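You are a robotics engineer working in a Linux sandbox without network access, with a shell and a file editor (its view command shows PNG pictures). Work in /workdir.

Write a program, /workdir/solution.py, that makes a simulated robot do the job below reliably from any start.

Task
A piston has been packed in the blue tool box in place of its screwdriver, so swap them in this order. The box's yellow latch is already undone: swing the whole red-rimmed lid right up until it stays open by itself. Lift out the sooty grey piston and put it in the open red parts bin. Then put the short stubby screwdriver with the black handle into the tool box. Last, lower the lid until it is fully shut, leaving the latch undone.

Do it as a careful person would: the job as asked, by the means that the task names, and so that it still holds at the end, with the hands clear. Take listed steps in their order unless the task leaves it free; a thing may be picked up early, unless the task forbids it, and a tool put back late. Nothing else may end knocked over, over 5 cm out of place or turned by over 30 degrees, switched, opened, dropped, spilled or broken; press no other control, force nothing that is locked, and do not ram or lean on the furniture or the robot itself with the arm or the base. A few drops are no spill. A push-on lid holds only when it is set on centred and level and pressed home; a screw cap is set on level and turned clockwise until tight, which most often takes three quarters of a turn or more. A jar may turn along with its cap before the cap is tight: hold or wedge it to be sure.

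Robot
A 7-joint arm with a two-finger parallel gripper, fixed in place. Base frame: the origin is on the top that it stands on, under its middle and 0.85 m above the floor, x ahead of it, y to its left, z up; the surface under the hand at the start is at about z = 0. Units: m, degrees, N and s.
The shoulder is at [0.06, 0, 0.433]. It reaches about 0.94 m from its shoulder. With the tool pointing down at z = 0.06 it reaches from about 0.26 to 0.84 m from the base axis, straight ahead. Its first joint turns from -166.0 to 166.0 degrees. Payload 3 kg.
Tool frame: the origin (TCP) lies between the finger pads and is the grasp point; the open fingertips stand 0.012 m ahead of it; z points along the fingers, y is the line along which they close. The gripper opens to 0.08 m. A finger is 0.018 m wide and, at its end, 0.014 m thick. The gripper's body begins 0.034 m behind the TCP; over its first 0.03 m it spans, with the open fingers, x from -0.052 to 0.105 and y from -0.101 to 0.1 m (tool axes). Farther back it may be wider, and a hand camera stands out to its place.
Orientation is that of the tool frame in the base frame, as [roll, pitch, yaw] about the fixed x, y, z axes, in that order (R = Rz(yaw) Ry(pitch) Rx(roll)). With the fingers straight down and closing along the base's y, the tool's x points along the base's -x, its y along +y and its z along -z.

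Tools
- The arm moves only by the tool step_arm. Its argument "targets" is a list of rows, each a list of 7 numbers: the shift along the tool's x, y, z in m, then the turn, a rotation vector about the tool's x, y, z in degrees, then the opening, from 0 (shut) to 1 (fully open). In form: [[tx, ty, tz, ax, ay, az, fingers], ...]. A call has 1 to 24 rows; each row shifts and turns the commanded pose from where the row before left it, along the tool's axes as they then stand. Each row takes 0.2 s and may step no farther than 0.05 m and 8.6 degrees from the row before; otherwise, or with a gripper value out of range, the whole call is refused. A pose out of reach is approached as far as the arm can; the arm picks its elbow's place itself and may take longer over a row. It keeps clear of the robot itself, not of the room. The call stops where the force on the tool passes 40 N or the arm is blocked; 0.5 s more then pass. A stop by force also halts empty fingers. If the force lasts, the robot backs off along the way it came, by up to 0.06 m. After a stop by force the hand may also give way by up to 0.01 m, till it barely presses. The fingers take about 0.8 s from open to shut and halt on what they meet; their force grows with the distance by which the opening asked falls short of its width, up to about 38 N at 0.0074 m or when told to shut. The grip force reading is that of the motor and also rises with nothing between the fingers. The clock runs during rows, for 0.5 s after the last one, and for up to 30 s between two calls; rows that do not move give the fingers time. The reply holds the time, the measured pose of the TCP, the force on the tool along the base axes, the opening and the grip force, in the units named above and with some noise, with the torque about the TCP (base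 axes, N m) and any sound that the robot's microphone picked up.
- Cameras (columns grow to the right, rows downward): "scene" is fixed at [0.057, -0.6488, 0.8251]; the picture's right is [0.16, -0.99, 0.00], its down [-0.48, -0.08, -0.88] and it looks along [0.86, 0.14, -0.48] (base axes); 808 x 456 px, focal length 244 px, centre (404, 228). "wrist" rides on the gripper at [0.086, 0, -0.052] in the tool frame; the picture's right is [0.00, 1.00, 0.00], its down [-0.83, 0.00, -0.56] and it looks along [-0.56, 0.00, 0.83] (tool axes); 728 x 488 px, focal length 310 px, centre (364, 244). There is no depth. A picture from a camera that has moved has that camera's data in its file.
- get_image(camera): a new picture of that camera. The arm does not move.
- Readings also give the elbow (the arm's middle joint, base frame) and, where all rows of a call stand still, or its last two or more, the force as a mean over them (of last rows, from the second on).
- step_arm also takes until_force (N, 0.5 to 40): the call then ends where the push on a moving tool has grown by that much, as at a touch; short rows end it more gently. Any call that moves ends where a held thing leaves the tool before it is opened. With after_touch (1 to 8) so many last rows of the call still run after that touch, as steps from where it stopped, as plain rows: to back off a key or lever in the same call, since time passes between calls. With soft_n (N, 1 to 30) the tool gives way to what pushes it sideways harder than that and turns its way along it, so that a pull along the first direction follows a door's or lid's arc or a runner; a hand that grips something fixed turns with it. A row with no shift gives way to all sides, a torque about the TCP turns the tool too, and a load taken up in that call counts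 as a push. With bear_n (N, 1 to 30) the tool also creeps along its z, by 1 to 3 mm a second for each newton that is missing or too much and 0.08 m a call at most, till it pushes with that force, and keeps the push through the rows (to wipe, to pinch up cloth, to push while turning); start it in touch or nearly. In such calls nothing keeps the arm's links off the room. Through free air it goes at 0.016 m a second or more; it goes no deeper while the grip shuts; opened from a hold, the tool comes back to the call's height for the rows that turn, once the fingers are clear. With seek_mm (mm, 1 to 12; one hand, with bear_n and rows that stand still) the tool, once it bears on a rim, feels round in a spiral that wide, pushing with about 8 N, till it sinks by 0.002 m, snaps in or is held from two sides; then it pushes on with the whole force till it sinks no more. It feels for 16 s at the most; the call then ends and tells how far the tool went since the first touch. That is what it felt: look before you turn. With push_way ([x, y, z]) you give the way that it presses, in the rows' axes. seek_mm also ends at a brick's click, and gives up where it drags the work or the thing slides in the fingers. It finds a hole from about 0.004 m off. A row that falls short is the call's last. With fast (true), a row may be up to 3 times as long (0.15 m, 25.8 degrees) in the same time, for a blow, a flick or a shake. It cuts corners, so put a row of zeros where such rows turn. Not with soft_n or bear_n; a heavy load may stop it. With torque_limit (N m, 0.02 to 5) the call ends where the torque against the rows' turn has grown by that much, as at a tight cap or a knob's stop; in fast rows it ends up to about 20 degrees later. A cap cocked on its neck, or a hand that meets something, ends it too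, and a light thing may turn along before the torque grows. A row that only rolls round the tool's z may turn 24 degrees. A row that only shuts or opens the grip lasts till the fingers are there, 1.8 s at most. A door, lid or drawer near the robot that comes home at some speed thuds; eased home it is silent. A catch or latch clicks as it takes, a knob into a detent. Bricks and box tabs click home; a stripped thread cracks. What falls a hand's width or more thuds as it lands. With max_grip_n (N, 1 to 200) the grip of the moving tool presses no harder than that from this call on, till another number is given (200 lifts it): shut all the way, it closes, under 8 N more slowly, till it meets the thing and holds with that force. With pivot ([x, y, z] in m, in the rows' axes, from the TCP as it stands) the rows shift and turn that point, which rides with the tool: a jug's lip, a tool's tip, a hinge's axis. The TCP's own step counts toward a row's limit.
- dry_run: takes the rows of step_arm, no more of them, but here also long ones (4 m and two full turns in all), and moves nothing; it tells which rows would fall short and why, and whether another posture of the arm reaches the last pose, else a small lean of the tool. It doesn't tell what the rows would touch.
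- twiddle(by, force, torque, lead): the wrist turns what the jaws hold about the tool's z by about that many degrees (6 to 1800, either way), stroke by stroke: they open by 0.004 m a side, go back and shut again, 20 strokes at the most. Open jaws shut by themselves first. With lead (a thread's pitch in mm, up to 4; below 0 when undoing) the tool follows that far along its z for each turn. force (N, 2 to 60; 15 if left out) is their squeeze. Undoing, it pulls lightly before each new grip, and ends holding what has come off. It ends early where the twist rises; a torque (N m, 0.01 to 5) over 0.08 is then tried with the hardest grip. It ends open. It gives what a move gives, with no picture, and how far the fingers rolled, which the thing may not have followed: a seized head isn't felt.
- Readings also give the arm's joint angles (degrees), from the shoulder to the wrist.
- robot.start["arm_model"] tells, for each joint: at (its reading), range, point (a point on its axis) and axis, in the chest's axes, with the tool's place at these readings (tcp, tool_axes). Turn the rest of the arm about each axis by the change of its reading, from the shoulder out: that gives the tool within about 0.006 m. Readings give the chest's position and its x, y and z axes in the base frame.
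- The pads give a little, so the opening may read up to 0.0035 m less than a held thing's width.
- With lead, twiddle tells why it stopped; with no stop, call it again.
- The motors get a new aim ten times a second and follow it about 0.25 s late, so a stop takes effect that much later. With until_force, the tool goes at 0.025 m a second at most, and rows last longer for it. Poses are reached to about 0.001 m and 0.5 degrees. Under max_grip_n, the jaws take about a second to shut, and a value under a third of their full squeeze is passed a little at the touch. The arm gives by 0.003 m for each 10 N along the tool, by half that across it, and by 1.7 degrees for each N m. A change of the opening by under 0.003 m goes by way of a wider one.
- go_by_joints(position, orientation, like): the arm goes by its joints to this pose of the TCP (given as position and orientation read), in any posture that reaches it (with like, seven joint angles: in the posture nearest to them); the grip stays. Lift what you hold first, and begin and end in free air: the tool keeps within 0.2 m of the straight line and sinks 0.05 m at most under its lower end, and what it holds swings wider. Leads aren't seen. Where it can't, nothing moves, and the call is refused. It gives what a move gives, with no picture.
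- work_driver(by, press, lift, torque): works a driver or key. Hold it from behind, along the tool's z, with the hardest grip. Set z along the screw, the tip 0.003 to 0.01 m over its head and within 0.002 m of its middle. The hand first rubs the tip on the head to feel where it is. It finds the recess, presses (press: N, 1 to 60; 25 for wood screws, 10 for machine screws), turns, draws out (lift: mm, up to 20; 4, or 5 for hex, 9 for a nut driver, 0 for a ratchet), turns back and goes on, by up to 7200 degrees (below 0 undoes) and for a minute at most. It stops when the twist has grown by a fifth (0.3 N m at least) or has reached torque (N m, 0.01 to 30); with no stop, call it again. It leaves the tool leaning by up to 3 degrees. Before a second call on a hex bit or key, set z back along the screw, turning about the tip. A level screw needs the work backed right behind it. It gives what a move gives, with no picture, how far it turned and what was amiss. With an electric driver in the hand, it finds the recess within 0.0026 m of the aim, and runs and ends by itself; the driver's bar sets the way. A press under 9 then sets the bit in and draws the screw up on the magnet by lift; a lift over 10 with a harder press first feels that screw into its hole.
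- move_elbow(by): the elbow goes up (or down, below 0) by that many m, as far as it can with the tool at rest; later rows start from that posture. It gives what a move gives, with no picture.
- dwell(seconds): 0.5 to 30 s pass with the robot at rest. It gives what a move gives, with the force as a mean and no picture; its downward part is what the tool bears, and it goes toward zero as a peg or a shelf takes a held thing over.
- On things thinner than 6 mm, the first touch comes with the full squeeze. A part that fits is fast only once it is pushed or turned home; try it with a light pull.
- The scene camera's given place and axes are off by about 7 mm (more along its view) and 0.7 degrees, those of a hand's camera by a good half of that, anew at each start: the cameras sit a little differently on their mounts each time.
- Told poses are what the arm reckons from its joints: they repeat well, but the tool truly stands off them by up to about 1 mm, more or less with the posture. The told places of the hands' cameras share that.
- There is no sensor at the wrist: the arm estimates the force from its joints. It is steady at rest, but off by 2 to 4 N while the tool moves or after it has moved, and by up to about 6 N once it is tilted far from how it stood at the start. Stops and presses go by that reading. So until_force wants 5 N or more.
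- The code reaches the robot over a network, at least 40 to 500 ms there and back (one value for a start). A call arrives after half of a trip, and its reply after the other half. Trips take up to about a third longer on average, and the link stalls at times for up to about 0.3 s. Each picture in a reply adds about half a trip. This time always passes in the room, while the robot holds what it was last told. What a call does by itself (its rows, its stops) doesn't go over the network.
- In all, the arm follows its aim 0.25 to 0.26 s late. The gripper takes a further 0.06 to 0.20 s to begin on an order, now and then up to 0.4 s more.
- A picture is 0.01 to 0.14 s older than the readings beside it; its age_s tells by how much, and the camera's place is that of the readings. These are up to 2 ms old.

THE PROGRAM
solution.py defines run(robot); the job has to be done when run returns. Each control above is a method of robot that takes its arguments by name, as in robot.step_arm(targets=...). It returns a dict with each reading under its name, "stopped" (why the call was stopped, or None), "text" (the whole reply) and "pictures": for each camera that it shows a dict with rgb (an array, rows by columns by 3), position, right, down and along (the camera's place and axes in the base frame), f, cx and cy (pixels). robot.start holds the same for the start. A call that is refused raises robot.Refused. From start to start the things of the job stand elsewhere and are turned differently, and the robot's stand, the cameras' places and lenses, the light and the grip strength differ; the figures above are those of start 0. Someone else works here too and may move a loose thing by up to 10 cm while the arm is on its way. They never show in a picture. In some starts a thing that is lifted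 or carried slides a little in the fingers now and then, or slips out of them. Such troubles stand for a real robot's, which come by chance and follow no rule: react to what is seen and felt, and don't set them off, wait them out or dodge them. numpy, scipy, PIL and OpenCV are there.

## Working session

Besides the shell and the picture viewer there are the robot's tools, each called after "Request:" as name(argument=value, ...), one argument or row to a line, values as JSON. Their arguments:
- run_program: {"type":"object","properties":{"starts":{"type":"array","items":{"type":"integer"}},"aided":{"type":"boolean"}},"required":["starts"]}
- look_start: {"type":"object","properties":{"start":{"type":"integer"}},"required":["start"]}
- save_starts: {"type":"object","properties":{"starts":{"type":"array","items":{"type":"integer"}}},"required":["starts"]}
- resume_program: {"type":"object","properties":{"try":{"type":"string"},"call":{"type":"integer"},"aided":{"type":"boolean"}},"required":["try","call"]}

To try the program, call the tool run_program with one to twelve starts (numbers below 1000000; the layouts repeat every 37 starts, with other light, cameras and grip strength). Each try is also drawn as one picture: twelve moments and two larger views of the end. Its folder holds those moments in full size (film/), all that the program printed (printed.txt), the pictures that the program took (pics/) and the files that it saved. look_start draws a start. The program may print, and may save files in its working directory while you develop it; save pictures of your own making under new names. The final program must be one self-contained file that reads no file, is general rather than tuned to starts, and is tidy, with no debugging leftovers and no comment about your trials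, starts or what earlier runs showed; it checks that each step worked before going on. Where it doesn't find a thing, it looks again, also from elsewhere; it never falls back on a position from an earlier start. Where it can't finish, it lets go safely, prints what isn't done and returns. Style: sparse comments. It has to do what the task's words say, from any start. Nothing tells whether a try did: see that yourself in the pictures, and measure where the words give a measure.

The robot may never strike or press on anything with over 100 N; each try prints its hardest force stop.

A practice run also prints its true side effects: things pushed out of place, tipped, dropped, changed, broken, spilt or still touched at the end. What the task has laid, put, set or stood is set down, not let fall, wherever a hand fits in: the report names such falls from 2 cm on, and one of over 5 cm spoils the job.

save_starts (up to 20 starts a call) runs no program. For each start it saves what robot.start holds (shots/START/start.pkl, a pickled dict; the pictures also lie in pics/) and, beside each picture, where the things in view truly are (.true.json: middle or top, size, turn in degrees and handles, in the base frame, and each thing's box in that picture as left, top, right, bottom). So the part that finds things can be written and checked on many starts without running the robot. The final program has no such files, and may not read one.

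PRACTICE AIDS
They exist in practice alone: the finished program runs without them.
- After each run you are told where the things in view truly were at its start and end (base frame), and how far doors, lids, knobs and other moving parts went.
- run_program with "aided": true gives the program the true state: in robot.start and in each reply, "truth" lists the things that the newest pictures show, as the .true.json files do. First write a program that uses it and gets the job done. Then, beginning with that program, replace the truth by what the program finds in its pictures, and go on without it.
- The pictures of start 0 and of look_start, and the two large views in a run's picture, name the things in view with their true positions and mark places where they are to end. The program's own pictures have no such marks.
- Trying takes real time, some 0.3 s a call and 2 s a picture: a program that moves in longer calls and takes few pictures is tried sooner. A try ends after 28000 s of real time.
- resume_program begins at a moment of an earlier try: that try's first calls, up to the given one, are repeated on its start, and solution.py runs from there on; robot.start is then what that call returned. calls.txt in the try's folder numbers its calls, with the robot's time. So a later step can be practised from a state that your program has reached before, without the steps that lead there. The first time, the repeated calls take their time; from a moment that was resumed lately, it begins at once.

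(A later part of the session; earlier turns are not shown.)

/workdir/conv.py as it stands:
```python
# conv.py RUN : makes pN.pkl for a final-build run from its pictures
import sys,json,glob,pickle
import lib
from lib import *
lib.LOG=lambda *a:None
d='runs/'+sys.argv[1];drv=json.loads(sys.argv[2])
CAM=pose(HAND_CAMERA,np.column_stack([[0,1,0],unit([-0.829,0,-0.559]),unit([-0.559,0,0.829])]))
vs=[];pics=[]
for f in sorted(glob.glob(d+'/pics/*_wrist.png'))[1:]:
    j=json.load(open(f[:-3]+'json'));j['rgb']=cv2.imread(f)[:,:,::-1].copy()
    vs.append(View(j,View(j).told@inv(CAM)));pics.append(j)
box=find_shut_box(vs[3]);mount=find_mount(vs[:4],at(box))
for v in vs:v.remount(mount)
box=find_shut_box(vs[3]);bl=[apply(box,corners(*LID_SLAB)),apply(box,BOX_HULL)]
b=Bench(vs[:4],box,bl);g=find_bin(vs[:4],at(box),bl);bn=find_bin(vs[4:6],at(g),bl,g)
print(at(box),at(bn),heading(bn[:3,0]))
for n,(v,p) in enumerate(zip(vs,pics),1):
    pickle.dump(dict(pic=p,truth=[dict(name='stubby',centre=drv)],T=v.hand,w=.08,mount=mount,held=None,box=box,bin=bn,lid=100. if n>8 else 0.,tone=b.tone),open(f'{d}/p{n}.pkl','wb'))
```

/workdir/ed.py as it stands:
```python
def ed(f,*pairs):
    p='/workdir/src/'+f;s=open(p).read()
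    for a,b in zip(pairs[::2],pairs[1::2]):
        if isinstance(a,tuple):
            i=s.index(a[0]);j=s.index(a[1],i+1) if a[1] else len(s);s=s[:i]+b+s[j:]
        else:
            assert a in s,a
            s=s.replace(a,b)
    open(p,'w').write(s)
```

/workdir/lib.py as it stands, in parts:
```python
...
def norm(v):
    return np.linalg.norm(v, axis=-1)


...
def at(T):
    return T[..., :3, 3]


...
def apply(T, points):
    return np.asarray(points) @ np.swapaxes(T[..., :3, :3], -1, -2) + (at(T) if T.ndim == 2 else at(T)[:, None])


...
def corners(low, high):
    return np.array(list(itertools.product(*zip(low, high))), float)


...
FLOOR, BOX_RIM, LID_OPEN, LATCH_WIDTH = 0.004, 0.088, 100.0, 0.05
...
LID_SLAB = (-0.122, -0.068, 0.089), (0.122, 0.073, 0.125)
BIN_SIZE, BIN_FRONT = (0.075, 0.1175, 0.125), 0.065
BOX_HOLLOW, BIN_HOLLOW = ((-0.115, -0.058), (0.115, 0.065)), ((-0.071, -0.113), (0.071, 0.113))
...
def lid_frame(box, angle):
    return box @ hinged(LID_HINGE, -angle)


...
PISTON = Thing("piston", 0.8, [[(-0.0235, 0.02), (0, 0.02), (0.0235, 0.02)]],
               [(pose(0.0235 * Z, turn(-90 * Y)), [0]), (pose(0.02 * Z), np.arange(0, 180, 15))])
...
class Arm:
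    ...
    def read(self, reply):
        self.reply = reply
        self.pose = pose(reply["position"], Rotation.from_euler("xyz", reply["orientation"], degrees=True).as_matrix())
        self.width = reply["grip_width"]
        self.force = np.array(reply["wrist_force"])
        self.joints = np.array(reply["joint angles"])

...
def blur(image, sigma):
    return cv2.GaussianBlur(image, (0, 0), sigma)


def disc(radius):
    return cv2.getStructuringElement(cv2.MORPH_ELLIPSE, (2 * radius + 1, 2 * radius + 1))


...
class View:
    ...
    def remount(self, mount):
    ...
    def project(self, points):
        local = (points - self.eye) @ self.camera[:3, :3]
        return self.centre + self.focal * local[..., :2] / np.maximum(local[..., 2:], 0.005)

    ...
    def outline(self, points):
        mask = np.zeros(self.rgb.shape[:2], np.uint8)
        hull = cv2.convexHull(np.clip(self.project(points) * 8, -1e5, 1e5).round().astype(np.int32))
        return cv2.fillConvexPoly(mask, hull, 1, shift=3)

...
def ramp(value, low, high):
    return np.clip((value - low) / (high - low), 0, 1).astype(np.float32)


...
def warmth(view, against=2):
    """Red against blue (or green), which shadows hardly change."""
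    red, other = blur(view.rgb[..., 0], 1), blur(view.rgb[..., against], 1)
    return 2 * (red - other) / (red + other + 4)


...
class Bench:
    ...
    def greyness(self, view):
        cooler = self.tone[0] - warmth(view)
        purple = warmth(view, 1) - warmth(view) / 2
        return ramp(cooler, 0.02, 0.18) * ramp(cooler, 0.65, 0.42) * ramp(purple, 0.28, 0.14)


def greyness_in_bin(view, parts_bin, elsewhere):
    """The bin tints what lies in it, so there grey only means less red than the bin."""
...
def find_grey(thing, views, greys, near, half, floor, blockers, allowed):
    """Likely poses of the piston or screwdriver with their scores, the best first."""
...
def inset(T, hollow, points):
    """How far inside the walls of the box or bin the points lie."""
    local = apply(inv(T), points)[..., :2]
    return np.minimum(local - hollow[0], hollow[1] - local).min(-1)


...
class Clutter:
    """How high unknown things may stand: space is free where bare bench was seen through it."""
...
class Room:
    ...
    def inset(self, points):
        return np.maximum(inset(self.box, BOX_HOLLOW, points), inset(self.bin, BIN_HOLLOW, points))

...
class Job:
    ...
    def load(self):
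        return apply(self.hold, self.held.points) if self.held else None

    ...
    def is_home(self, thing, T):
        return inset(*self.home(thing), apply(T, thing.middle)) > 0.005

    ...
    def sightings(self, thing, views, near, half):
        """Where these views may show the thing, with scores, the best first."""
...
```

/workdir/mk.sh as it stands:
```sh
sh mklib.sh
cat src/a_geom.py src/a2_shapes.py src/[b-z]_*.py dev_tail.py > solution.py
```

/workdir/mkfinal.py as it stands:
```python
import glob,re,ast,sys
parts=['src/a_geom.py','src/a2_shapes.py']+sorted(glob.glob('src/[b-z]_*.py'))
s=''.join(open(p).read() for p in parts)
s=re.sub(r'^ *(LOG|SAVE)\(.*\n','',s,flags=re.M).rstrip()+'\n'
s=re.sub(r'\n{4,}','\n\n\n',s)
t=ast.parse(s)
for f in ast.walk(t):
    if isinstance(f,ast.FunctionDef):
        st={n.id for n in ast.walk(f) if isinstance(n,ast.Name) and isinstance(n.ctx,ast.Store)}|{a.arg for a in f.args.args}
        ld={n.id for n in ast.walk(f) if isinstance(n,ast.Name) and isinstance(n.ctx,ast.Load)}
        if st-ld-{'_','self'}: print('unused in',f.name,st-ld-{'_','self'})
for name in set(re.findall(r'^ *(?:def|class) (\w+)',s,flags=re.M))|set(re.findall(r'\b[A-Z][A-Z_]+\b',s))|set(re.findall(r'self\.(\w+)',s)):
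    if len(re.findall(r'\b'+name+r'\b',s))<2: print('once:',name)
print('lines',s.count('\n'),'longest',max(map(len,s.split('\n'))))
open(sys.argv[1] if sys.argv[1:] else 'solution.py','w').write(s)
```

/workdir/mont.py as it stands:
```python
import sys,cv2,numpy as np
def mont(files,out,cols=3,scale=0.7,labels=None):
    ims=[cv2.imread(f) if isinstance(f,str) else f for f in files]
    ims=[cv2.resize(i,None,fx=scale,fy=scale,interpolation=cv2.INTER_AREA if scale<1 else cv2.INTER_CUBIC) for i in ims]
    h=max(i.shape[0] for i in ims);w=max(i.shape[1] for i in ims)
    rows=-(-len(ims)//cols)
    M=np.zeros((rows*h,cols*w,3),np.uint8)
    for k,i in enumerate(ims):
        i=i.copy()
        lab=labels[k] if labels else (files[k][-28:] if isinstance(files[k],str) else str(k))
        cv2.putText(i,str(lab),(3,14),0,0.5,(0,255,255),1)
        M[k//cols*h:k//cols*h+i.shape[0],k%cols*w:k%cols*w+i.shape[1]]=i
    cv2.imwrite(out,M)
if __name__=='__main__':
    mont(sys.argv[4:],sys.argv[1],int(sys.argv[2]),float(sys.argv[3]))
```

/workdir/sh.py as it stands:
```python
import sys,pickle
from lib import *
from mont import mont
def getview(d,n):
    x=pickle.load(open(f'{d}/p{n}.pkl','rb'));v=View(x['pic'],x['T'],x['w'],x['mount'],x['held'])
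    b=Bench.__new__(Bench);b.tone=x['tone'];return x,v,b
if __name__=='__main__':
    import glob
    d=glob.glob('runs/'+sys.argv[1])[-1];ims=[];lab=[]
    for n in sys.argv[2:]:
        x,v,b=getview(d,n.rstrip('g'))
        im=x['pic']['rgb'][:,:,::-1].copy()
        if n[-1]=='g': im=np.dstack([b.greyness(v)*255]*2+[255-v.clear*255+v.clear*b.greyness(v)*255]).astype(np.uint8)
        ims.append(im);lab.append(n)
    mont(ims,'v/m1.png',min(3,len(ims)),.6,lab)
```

View /workdir/v/m1.png

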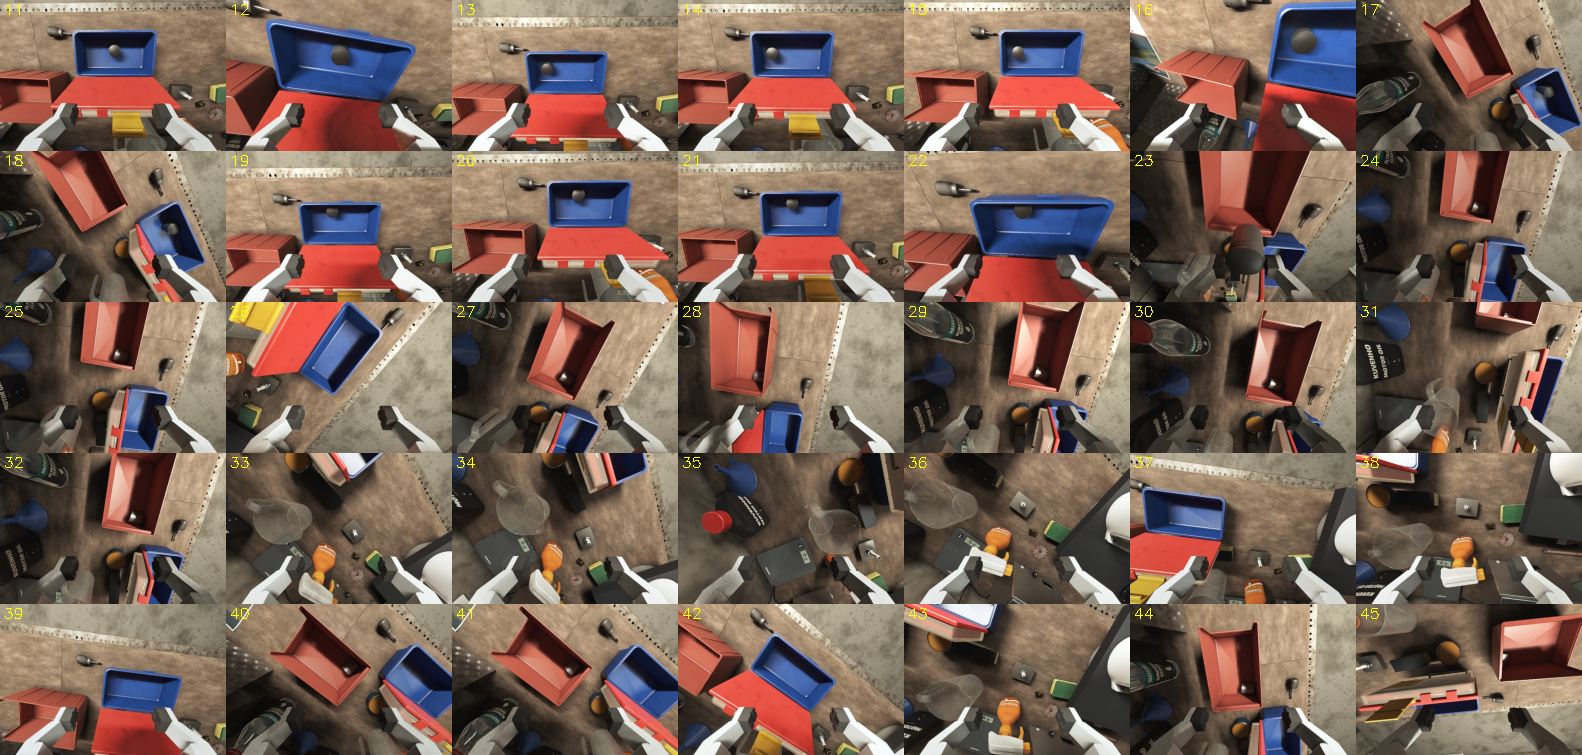

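```bash
cd /workdir; sh mk.sh; python conv.py 080_start320 '[0.788,-0.068,0]'; grep -n -A22 "^def greyness_in_bin" src/d_find.py; cat > t_as.py <<'E'
from sh import *
import lib
lib.LOG=lambda *a:None
d='runs/080_start320';xl,_,b=getview(d,24);C=Clutter(at(xl['box']));C.heights[:]=0
J=Job.__new__(Job);J.box=xl['box'];J.bin=xl['bin'];J.lid=100.;J.places={};J.tried=[];J.clutter=C;J.bench=b;J.missing=None
rows=[]
for n in (24,25,27,28,30,40):
    x,v,_=getview(d,n);v.remount(xl['mount'])
    S=[(T,s) for T,s in J.sightings(PISTON,[v],at(J.bin),.2) if J.is_home(PISTON,T)]
    print(n,[(at(T).round(3),round(s,2)) for T,s in S])
    g=greyness_in_bin(v,J.bin,b.greyness(v))
    u=np.int32(v.project(np.array([[.78,.1,.03]]))[0]) if hasattr(v,'project') else None
    im=x['pic']['rgb'][:,:,::-1];G=cv2.cvtColor(np.uint8(255*np.clip(g,0,1)),8)
    c=lambda a:cv2.resize(cv2.getRectSubPix(np.ascontiguousarray(a),(130,130),(float(u[0]),float(u[1]))),None,fx=2,fy=2)
    rows.append(np.vstack([c(im),c(G)]))
cv2.imwrite('v/m1.png',np.hstack(rows))
E
python t_as.py
```

```text
[5.998e-01 5.200e-04 0.000e+00] [0.90096 0.146   0.     ] 87.24
230:def greyness_in_bin(view, parts_bin, elsewhere):
231-    """The bin tints what lies in it, so there grey only means less red than the bin."""
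232-    (w, n), h = BIN_HOLLOW[1], BIN_SIZE[2]
233-    mouth, front = (view.outline(apply(parts_bin, corners((-w, -n, h), end))) for end in ((w, 0.098, h), (w, -n, BIN_FRONT)))
234-    inside = cv2.erode(mouth * (1 - front) * view.clear, disc(3)) > 0
235-    red = warmth(view, 1)
236-    return np.where(inside, ramp(np.percentile(red[inside], 20) - red, 0.05, 0.25), elsewhere) if inside.any() else elsewhere
237-
238-
239-class Silhouette:
240-    """Scores poses by how well a thing's silhouette goes with the grey in the pictures."""
241-
242-    def __init__(self, views, masks, greys, parts, T):
243-        self.parts = []
244-        grid = level_grid(at(T), 0.09, 0.0015, T[2, 3])
245-        for view, mask, grey in zip(views, masks, greys):
246-            drawn = np.max([view.outline(apply(T, part)) for part in parts], 0).astype(np.float32)
247-            inside = view.sample(blur(drawn, 1), grid)
248-            seen = view.sample(mask, grid) > 0.99
249-            share = (inside * seen).sum() / max(inside.sum(), 300)
250-            if share > 0.5:
251-                used = (cv2.dilate(inside, disc(7)) > 0.5) & seen
252-                self.parts.append((view, grey, apply(inv(T), grid[used][::3]), inside[used][::3], share))
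24 [(array([0.821, 0.129, 0.028]), np.float64(0.75))]
25 [(array([0.823, 0.133, 0.028]), np.float64(0.77))]
27 [(array([0.817, 0.128, 0.028]), np.float64(0.79)), (array([0.817, 0.112, 0.024]), np.float64(0.77))]
28 [(array([0.812, 0.123, 0.024]), np.float64(0.76)), (array([0.822, 0.12 , 0.028]), np.float64(0.75))]
30 []
40 [(array([0.822, 0.12 , 0.028]), np.float64(0.78))]
```

View /workdir/v/m1.png

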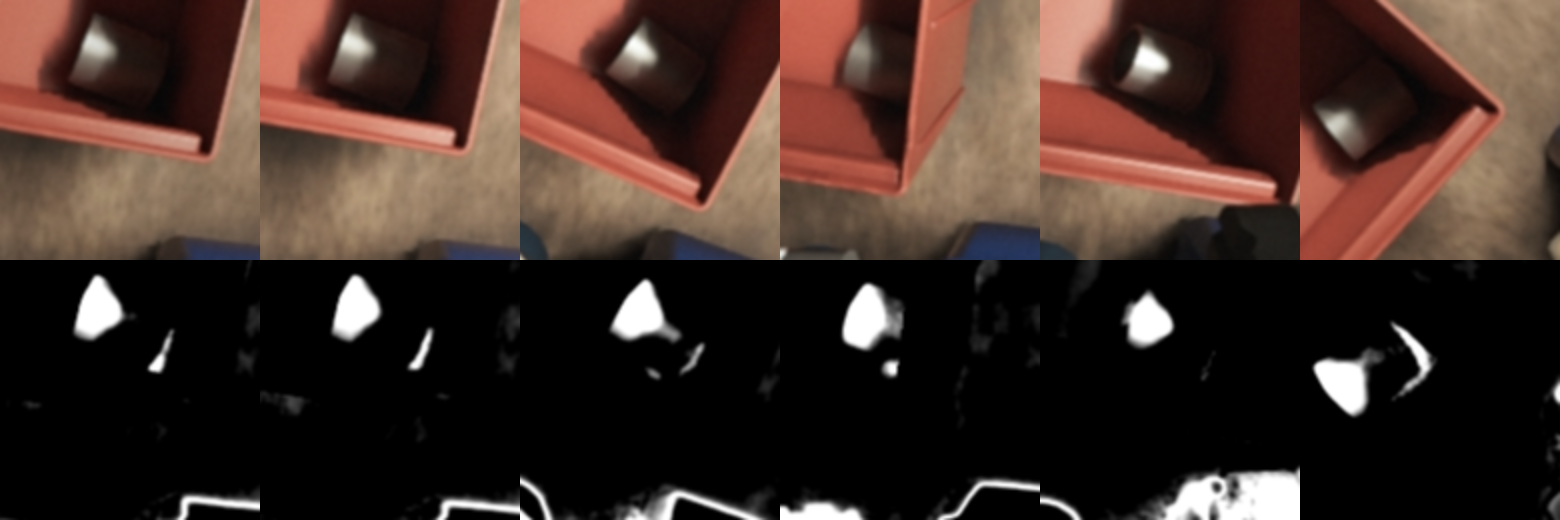

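```bash
cd /workdir; cat t_inbin2.py | head -40; grep -n -A6 "^def warmth" src/*.py; sed -n '/^def find_grey/,$p' src/d_find.py; ls runs/*/p12.pkl | wc -l
```

```text
import glob,pickle,sys
import lib
from lib import *
from sh import getview
lib.LOG=lambda *a:None
pos=[];neg=[]
for d in sorted(glob.glob('runs/01[56]_start*')):
    for p in sorted(glob.glob(d+'/p*.pkl'),key=lambda s:int(s.split('/p')[-1][:-4])):
        n=int(p.split('/p')[-1][:-4])
        x,v,b=getview(d,n)
        if x['bin'] is None or norm((v.eye-at(x['bin']))[:2])>0.25 or x['held'] is not None: continue
        t=[t for t in x['truth'] or [] if 'piston' in t['name']]
        there=t and inset(x['bin'],BIN_HOLLOW,np.array(t[0]['centre']))>0
        g=greyness_in_bin(v,x['bin'],b.greyness(v))
        f=find_grey(PISTON,[v],[g],at(x['bin']),0.14,lambda p:FLOOR,[apply(lid_frame(x['box'],x['lid']),corners(*LID_SLAB))],lambda p:inset(x['bin'],BIN_HOLLOW,p)>0.01)
        s=f[0][1] if f else 0
        (pos if there else neg).append((round(float(s),2),d[5:],n,round(norm((v.eye-at(x['bin']))[:2]),2),round(norm(at(f[0][0])-t[0]['centre']),3) if there and f else None, round(inset(x['bin'],BIN_HOLLOW,apply(f[0][0],PISTON.points)).min(),3) if f else None))
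print(len(pos),len(neg))
for p in sorted(pos)[:40]: print('pos',*p)
for p in sorted(neg)[-8:]: print('neg',*p)
src/d_find.py:17:def warmth(view, against=2):
src/d_find.py-18-    """Red against blue (or green), which shadows hardly change."""
src/d_find.py-19-    red, other = blur(view.rgb[..., 0], 1), blur(view.rgb[..., against], 1)
src/d_find.py-20-    return 2 * (red - other) / (red + other + 4)
src/d_find.py-21-
src/d_find.py-22-
src/d_find.py-23-def within(x, y, x0, x1, y0, y1):
def find_grey(thing, views, greys, near, half, floor, blockers, allowed):
    """Likely poses of the piston or screwdriver with their scores, the best first."""
    masks = [unblocked(view, blockers) for view in views]
    if thing is PISTON:
        # It is brown inside, which shows when it stands on its crown.
        greys = [without_holes(view, grey, 0.04) for view, grey in zip(views, greys)]
    found = []
    for rest, yaws in thing.rests:
        def footprint(x, y):
            inner, outer = (thing.covers(rest, x, y, margin) for margin in (0.0, 0.016))
            outer &= ~thing.covers(rest, x, y, 0.006)
            return inner / inner.sum() - 1.5 * outer / outer.sum()

        grid = level_grid(near, half, 0.0025, rest[2, 3])
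        image, count = from_above(views, masks, dict(zip(views, greys)).get, grid)
        image = np.where(count > 0.5, image, 0.15).astype(np.float32)
        for guess, match in scan(grid, [(image, footprint)], thing.radius + 0.016, yaws, 4, allowed(grid)):
            if match > 0.2:
                starts = [guess] if stands(rest) else [guess, guess @ flat(0.004, 0, 180 if thing is DRIVER else 90)]
                fits = [fit_grey(thing, views, masks, greys, shifted(T @ rest, floor(at(T)) * Z)) for T in starts]
                T, score = max(fits, key=lambda fit: fit[1])
                found.append((T, (0.8 * score + 0.2 * match) * allowed(at(T))))
    LOG('  grey', thing.name, *[v for T, s in sorted(found, key=lambda f: -f[1])[:3] for v in (*at(T), heading(T[:3, 0]), '%.2f |' % s)])
    return sorted(found, key=lambda f: -f[1])


139
```

```bash
cd /workdir; cat > t_inbin3.py <<'E'
import glob,pickle,sys
import lib
from lib import *
from sh import getview
from multiprocessing import Pool
lib.LOG=lambda *a:None
cv2.setNumThreads(1)
def new(view, parts_bin, elsewhere, K=61, lo=.12, hi=.3):
    (w, n), h = BIN_HOLLOW[1], BIN_SIZE[2]
    mouth, front = (view.outline(apply(parts_bin, corners((-w, -n, h), end))) for end in ((w, 0.098, h), (w, -n, BIN_FRONT)))
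    inside = cv2.erode(mouth * (1 - front) * view.clear, disc(3)) > 0
    if not inside.any(): return elsewhere
    red = warmth(view, 1)
    light = blur(view.rgb[..., 0], 1)
    shade = inside & (light < 0.5 * np.percentile(light[inside], 80))
    grey = ramp(np.percentile(red[inside], 20) - red, 0.05, 0.25)
    if shade.any():
        grey = np.maximum(grey, shade * ramp(np.median(red[shade]) - red, lo, hi))
    return np.where(inside, grey, elsewhere).astype(np.float32)
def work(d):
    out=[];seen=False
    ps=sorted(glob.glob(d+'/p*.pkl'),key=lambda s:int(s.split('/p')[-1][:-4]))
    k=[0,0]
    for p in ps:
        n=int(p.split('/p')[-1][:-4])
        try: x,v,b=getview(d,n)
        except Exception: continue
        if x['bin'] is None or norm((v.eye-at(x['bin']))[:2])>0.25 or x['held'] is not None: continue
        t=[t for t in x['truth'] or [] if 'piston' in t['name']]
        there=bool(t and inset(x['bin'],BIN_HOLLOW,np.array(t[0]['centre']))>0)
        if '080_start320' in d: there=n>=24
        elif len(x['truth'] or [])<2: continue
        seen|=there
        if seen and not there: continue
        k[there]+=1
        if k[there]>(8 if '320' in d else 2 if there else 4): continue
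        r=[]
        for G in (greyness_in_bin,new):
            g=G(v,x['bin'],b.greyness(v))
            f=find_grey(PISTON,[v],[g],at(x['bin']),0.16,lambda p:FLOOR,[apply(lid_frame(x['box'],x['lid']),corners(*LID_SLAB))],lambda p:inset(x['bin'],BIN_HOLLOW,p)>0.005)
            r+=[round(float(f[0][1]),2) if f else 0]
        out.append((there,*r,d[5:],n,round(float(norm((v.eye-at(x['bin']))[:2])),2)))
    return out
if __name__=='__main__':
    R=sum(Pool(2).map(work,sorted(set(p[:-8] for p in glob.glob('runs/*/p12.pkl')))),[])
    pickle.dump(R,open('inbin.pkl','wb'))
    for i in (1,2):
        pos=sorted([r for r in R if r[0]],key=lambda r:r[i]);neg=sorted([r for r in R if not r[0]],key=lambda r:-r[i])
        print(i,len(pos),len(neg),'pos<.6',sum(r[i]<.6 for r in pos),'pos<.55',sum(r[i]<.55 for r in pos),'pos<.45',sum(r[i]<.45 for r in pos))
        for r in neg[:6]: print('  neg',*r[1:])
    print([r[1:3] for r in R if '320' in r[3] and r[0]])
E
time OMP_NUM_THREADS=1 OPENBLAS_NUM_THREADS=1 python t_inbin3.py
```

```text
1 114 137 pos<.6 12 pos<.55 6 pos<.45 3
  neg 0.6 0.6 055_start255 4 0.0
  neg 0.6 0.6 059_start255 4 0.0
  neg 0.59 0.59 057_start255 4 0.0
  neg 0.59 0.59 060_start255 4 0.0
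  neg 0.59 0.58 061_start1130 19 0.0
  neg 0.58 0.58 058_start255 5 0.0
2 114 137 pos<.6 5 pos<.55 5 pos<.45 3
  neg 0.57 0.67 022_start97 16 0.1
  neg 0.6 0.6 055_start255 4 0.0
  neg 0.6 0.6 059_start255 4 0.0
  neg 0.59 0.59 057_start255 4 0.0
  neg 0.59 0.59 060_start255 4 0.0
  neg 0.58 0.58 058_start255 5 0.0
[(0.55, 0.79), (0.57, 0.8), (0.59, 0.73), (0.56, 0.65), (0.55, 0.74), (0.54, 0.65), (0.71, 0.71), (0.55, 0.75)]
real	1m20.666s
user	2m12.408s
sys	0m15.197s
```

```bash
cd /workdir; cat > t_as.py <<'E'
from t_inbin3 import *
R=pickle.load(open('inbin.pkl','rb'))
neg=sorted([r for r in R if not r[0]],key=lambda r:-r[2]);S=set();rows=[]
print([r[2] for r in neg[:40]])
for r in neg:
    s=r[3].split('start')[1]
    if s in S: continue
    S.add(s)
    x,v,b=getview('runs/'+r[3],r[4]);g=new(v,x['bin'],b.greyness(v))
    f=find_grey(PISTON,[v],[g],at(x['bin']),0.16,lambda p:FLOOR,[apply(lid_frame(x['box'],x['lid']),corners(*LID_SLAB))],lambda p:inset(x['bin'],BIN_HOLLOW,p)>0.005)
    u=v.project(at(f[0][0])[None])[0];print(r[1:],apply(inv(x['bin']),at(f[0][0])).round(3))
    im=x['pic']['rgb'][:,:,::-1];G=cv2.cvtColor(np.uint8(255*np.clip(g,0,1)),8)
    c=lambda a:cv2.getRectSubPix(np.ascontiguousarray(a),(220,220),(float(u[0]),float(u[1])))
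    rows.append(np.vstack([c(im),c(G)]))
    if len(rows)==6: break
cv2.imwrite('v/m1.png',np.hstack(rows))
E
python t_as.py
```

```text
[0.67, 0.6, 0.6, 0.59, 0.59, 0.58, 0.58, 0.56, 0.54, 0.54, 0.54, 0.53, 0.53, 0.52, 0.51, 0.51, 0.5, 0.5, 0.5, 0.5, 0.49, 0.49, 0.46, 0.45, 0.45, 0.44, 0.44, 0.43, 0.43, 0.42, 0.4, 0.4, 0.4, 0.4, 0.4, 0.39, 0.39, 0.38, 0.38, 0.38]
(0.57, 0.67, '022_start97', 16, 0.1) [ 0.043 -0.092  0.024]
(0.6, 0.6, '055_start255', 4, 0.0) [-0.045 -0.047  0.024]
(0.59, 0.58, '061_start1130', 19, 0.0) [-0.043 -0.05   0.024]
(0.57, 0.56, '061_start1139', 37, 0.0) [-0.044 -0.055  0.024]
(0.52, 0.52, '080_start320', 23, 0.02) [ 0.043 -0.006  0.024]
(0.51, 0.51, '039_start207', 5, 0.0) [-0.044  0.036  0.024]
```

View /workdir/v/m1.png

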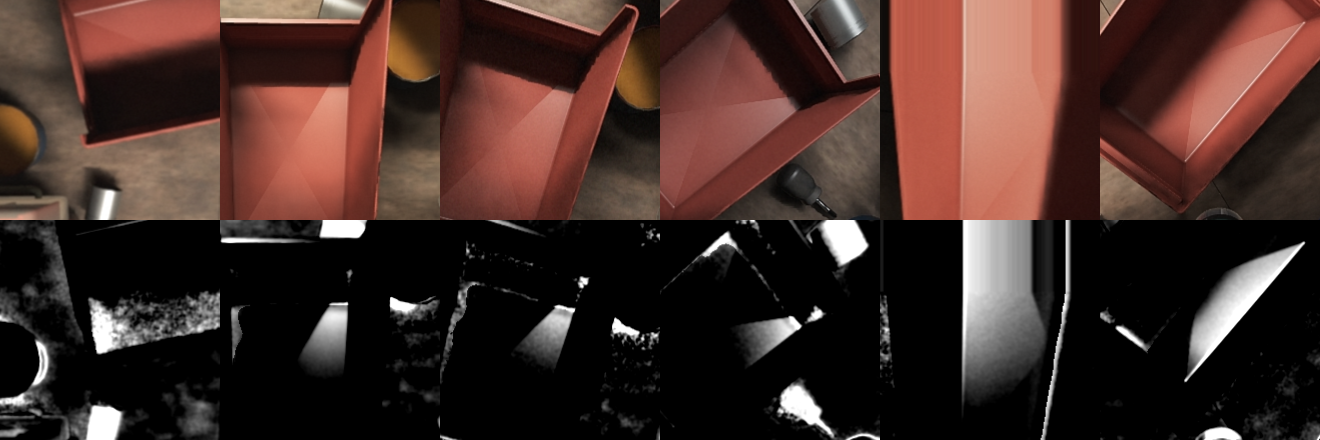

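```bash
cd /workdir; python - <<'E'
s=open('t_inbin3.py').read()
i=s.index('    light = blur');j=s.index('    return np.where(inside, grey')
s=s[:i]+'''    light = blur(view.rgb[..., 0], 1)
    light = light / np.percentile(light[inside], 80)
    shade = inside & (light < 0.5)
    grey = ramp(np.percentile(red[inside], 20) - red - 0.25 * ramp(light, 0.7, 1.0), 0.05, 0.25)
    if shade.any() and K:
        grey = np.maximum(grey, shade * ramp(light, 0.14, 0.22) * ramp(np.median(red[shade]) - red, lo, hi))
'''+s[j:]
s=s.replace('for G in (greyness_in_bin,new)','for G in (greyness_in_bin,new,lambda *a:new(*a,K=0))').replace('for i in (1,2):','for i in (2,3):').replace("        for r in neg[:6]","        print([r[i] for r in pos[:24]])\n        for r in neg[:6]").replace("there=n>=24\n","there=n>=24\n        if '080_start320' in d and n==23: continue\n        if '080_start320' in d: pass\n").replace('r[1:3] for r in R if \'320\' in r[3]','r[1:4] for r in R if \'320\' in r[4]')
open('t_inbin3.py','w').write(s)
E
OMP_NUM_THREADS=1 OPENBLAS_NUM_THREADS=1 python t_inbin3.py; grep -n -A3 "^def ramp" src/*.py
```

```text
2 114 136 pos<.6 6 pos<.55 6 pos<.45 4
[0, 0, 0.34, 0.41, 0.47, 0.51, 0.62, 0.64, 0.65, 0.66, 0.66, 0.66, 0.67, 0.68, 0.71, 0.71, 0.71, 0.72, 0.72, 0.73, 0.73, 0.76, 0.79, 0.8]
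  neg 0.57 0.57 0.57 022_start97 16 0.1
  neg 0.5 0.5 0.5 061_start1110 22 0.07
  neg 0.48 0.47 0.48 061_start1110 20 0.0
  neg 0.43 0.43 0.43 061_start1110 7 0.2
  neg 0.41 0.41 0.41 022_start97 15 0.0
  neg 0.4 0.4 0.4 019_start27 12 0.14
3 114 136 pos<.6 13 pos<.55 7 pos<.45 4
[0, 0, 0.34, 0.41, 0.47, 0.51, 0.54, 0.55, 0.55, 0.55, 0.56, 0.57, 0.59, 0.66, 0.67, 0.68, 0.7, 0.71, 0.71, 0.73, 0.73, 0.76, 0.79, 0.8]
  neg 0.57 0.57 0.57 022_start97 16 0.1
  neg 0.5 0.5 0.5 061_start1110 22 0.07
  neg 0.48 0.47 0.48 061_start1110 20 0.0
  neg 0.43 0.43 0.43 061_start1110 7 0.2
  neg 0.41 0.41 0.41 022_start97 15 0.0
  neg 0.4 0.4 0.4 019_start27 12 0.14
[(0.55, 0.72, 0.55), (0.57, 0.72, 0.57), (0.59, 0.65, 0.59), (0.56, 0.62, 0.56), (0.55, 0.66, 0.55), (0.54, 0.64, 0.54), (0.71, 0.41, 0.41), (0.55, 0.66, 0.55)]
src/d_find.py:3:def ramp(value, low, high):
src/d_find.py-4-    return np.clip((value - low) / (high - low), 0, 1).astype(np.float32)
src/d_find.py-5-
src/d_find.py-6-
```

```bash
cd /workdir; cat > t_as.py <<'E'
from t_inbin3 import *
R=pickle.load(open('inbin.pkl','rb'))
pos=sorted([r for r in R if r[0]],key=lambda r:r[2]);rows=[]
print([r[1:] for r in pos if r[1]-r[2]>.06])
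for r in pos[:6]:
    x,v,b=getview('runs/'+r[4],r[5]);g=new(v,x['bin'],b.greyness(v))
    t=[t['centre'] for t in x['truth'] if 'piston' in t['name']] or [[.81,.11,.024]]
    u=v.project(np.array(t[:1]))[0];print(r[1:],[q[2] for q in pos if q[4]==r[4]])
    im=x['pic']['rgb'][:,:,::-1];G=cv2.cvtColor(np.uint8(255*np.clip(g,0,1)),8)
    c=lambda a:cv2.getRectSubPix(np.ascontiguousarray(a),(180,180),(float(u[0]),float(u[1])))
    rows.append(np.vstack([c(im),c(G)]))
cv2.imwrite('v/m1.png',np.hstack(rows))
E
python t_as.py
```

```text
[(0.71, 0.41, 0.41, '080_start320', 31, 0.22), (0.96, 0.89, 0.96, '012_start24', 21, 0.08)]
(0, 0, 0, '018_start22', 15, 0.21) [0, 0.94]
(0, 0, 0, '038_start199', 22, 0.23) [0, 0.89]
(0.34, 0.34, 0.34, '061_start1115', 20, 0.18) [0.34, 0.71]
(0.71, 0.41, 0.41, '080_start320', 31, 0.22) [0.41, 0.62, 0.64, 0.65, 0.66, 0.66, 0.72, 0.72]
(0.47, 0.47, 0.47, '023_start51', 15, 0.22) [0.47, 0.95]
(0.51, 0.51, 0.51, '019_start35', 14, 0.24) [0.51, 0.96]
```

View /workdir/v/m1.png

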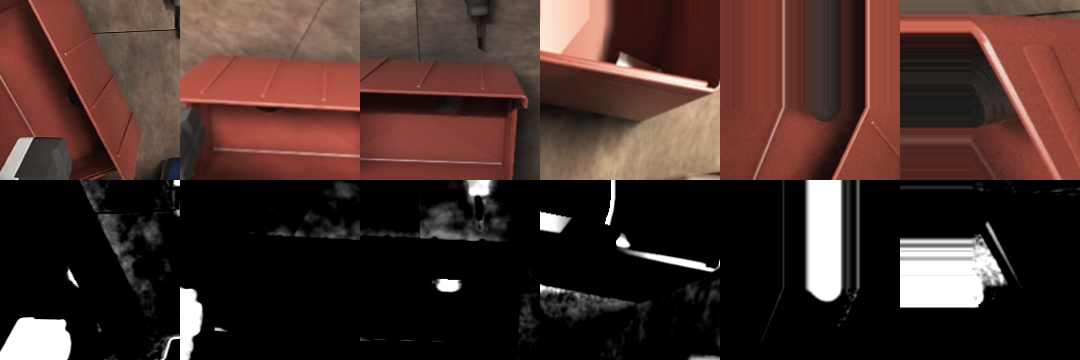

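```bash
cd /workdir; cat > e.py <<'E'
from ed import ed
ed('d_find.py',
'''    red = warmth(view, 1)
    return np.where(inside, ramp(np.percentile(red[inside], 20) - red, 0.05, 0.25), elsewhere) if inside.any() else elsewhere
''',
'''    if not inside.any():
        return elsewhere
    red, light = warmth(view, 1), blur(view.rgb[..., 0], 1)
    light = light / max(np.percentile(light[inside], 80), 1)
    # The bin itself is paler where it gleams and redder in the shade.
    grey = ramp(np.percentile(red[inside], 20) - red - 0.25 * ramp(light, 0.7, 1.0), 0.05, 0.25)
    shade = inside & (light < 0.5)
    if shade.any():
        grey = np.maximum(grey, shade * ramp(light, 0.14, 0.22) * ramp(np.median(red[shade]) - red, 0.12, 0.3))
    return np.where(inside, grey, elsewhere)
''')
E
python e.py; sh mk.sh; python mkfinal.py | tail -1; cp solution.py sol_final_081.py
```

```text
lines 1713 longest 130
```

Request:
run_program(
  starts=[320],
)

```text
start 320: the program ran to its end; ended at 240 s after 109 calls; force stops 0; side effects: sooty piston was let fall 4 cm into its place; picture: runs/081_start320/film.png
truly, at the start (base frame, m): tool box lid middle [0.6, 0.004, 0.096], turned to -0.0 degrees (shut 0.0, open 100.0); stubby screwdriver middle [0.788, -0.068, 0.017], turned 175.0 degrees; clear organiser cover middle [0.601, 0.004, 0.118], turned to -0.0 degrees (shut 0.0, open 85.0); yellow latch middle [0.579, -0.093, 0.102], turned to 79.8 degrees (shut 0.0, open 80.0); left red clip middle [0.624, -0.066, 0.104], turned to -0.0 degrees (shut 0.0, open 80.0); right red clip middle [0.674, -0.066, 0.104], turned to -0.0 degrees (shut 0.0, open 80.0); degreaser bottle trigger middle [0.291, 0.29, 0.18], turned to -0.0 degrees (shut 0.0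, open 20.0); blue tool box middle [0.6, 0.0, 0.044], turned 0.0 degrees; new air filter middle [0.5, 0.15, 0.027], turned 4.0 degrees
truly, at the end (base frame, m): tool box lid middle [0.598, 0.007, 0.096], turned to -0.0 degrees (shut 0.0, open 100.0); sooty piston middle [0.832, 0.152, 0.028], turned 81.0 degrees; clear organiser cover middle [0.599, 0.007, 0.118], turned to -0.0 degrees (shut 0.0, open 85.0); left red clip middle [0.622, -0.062, 0.104], turned to 0.0 degrees (shut 0.0, open 80.0); yellow latch middle [0.577, -0.09, 0.102], turned to 79.9 degrees (shut 0.0, open 80.0); right red clip middle [0.672, -0.062, 0.104], turned to 0.0 degrees (shut 0.0, open 80.0); blue tool box middle [0.598, 0.003, 0.044], turned 0.0 degrees; new air filter middle [0.5, 0.15, 0.027], turned 4.0 degrees; open grease tin middle [0.64, 0.16, 0.018], turned 0.0 degrees; measuring jug middle [0.52, 0.3, 0.073], turned 20.0 degrees; new spark plug middle [0.33, 0.16, 0.044], turned 0.0 degrees; parts bin middle [0.906, 0.145, 0.063], turned 87.0 degrees; spark plug stand middle [0.33, 0.16, 0.011], turned 0.0 degrees; degreaser bottle trigger middle [0.291, 0.29, 0.18], turned to -0.0 degrees (shut 0.0, open 20.0)
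truly, parts that move: tool box lid turns from 0 (shut) to 100 (open) degrees: -0 at the start, -0 to 100 on the way, -0 at the end; clear organiser cover turns from 0 (shut) to 85 (open) degrees: -0 at the start, -0 to 0.4 on the way, -0 at the end; yellow latch turns from 0 (shut) to 80 (open) degrees: 79.8 at the start, 79.5 to 80 on the way, 79.9 at the end; left red clip turns from 0 (shut) to 80 (open) degrees: -0 at the start, -0 to -0 on the way, 0 at the end; right red clip turns from 0 (shut) to 80 (open) degrees: -0 at the start, -0 to -0 on the way, 0 at the end; degreaser bottle trigger turns from 0 (shut) to 20 (open) degrees: -0 at the start, -0 to -0 on the way, -0 at the end; kitchen scale tare button slides from 0 (shut) to 2 (open) mm: -0 at the start, -0 to -0 on the way, -0 at the end
```

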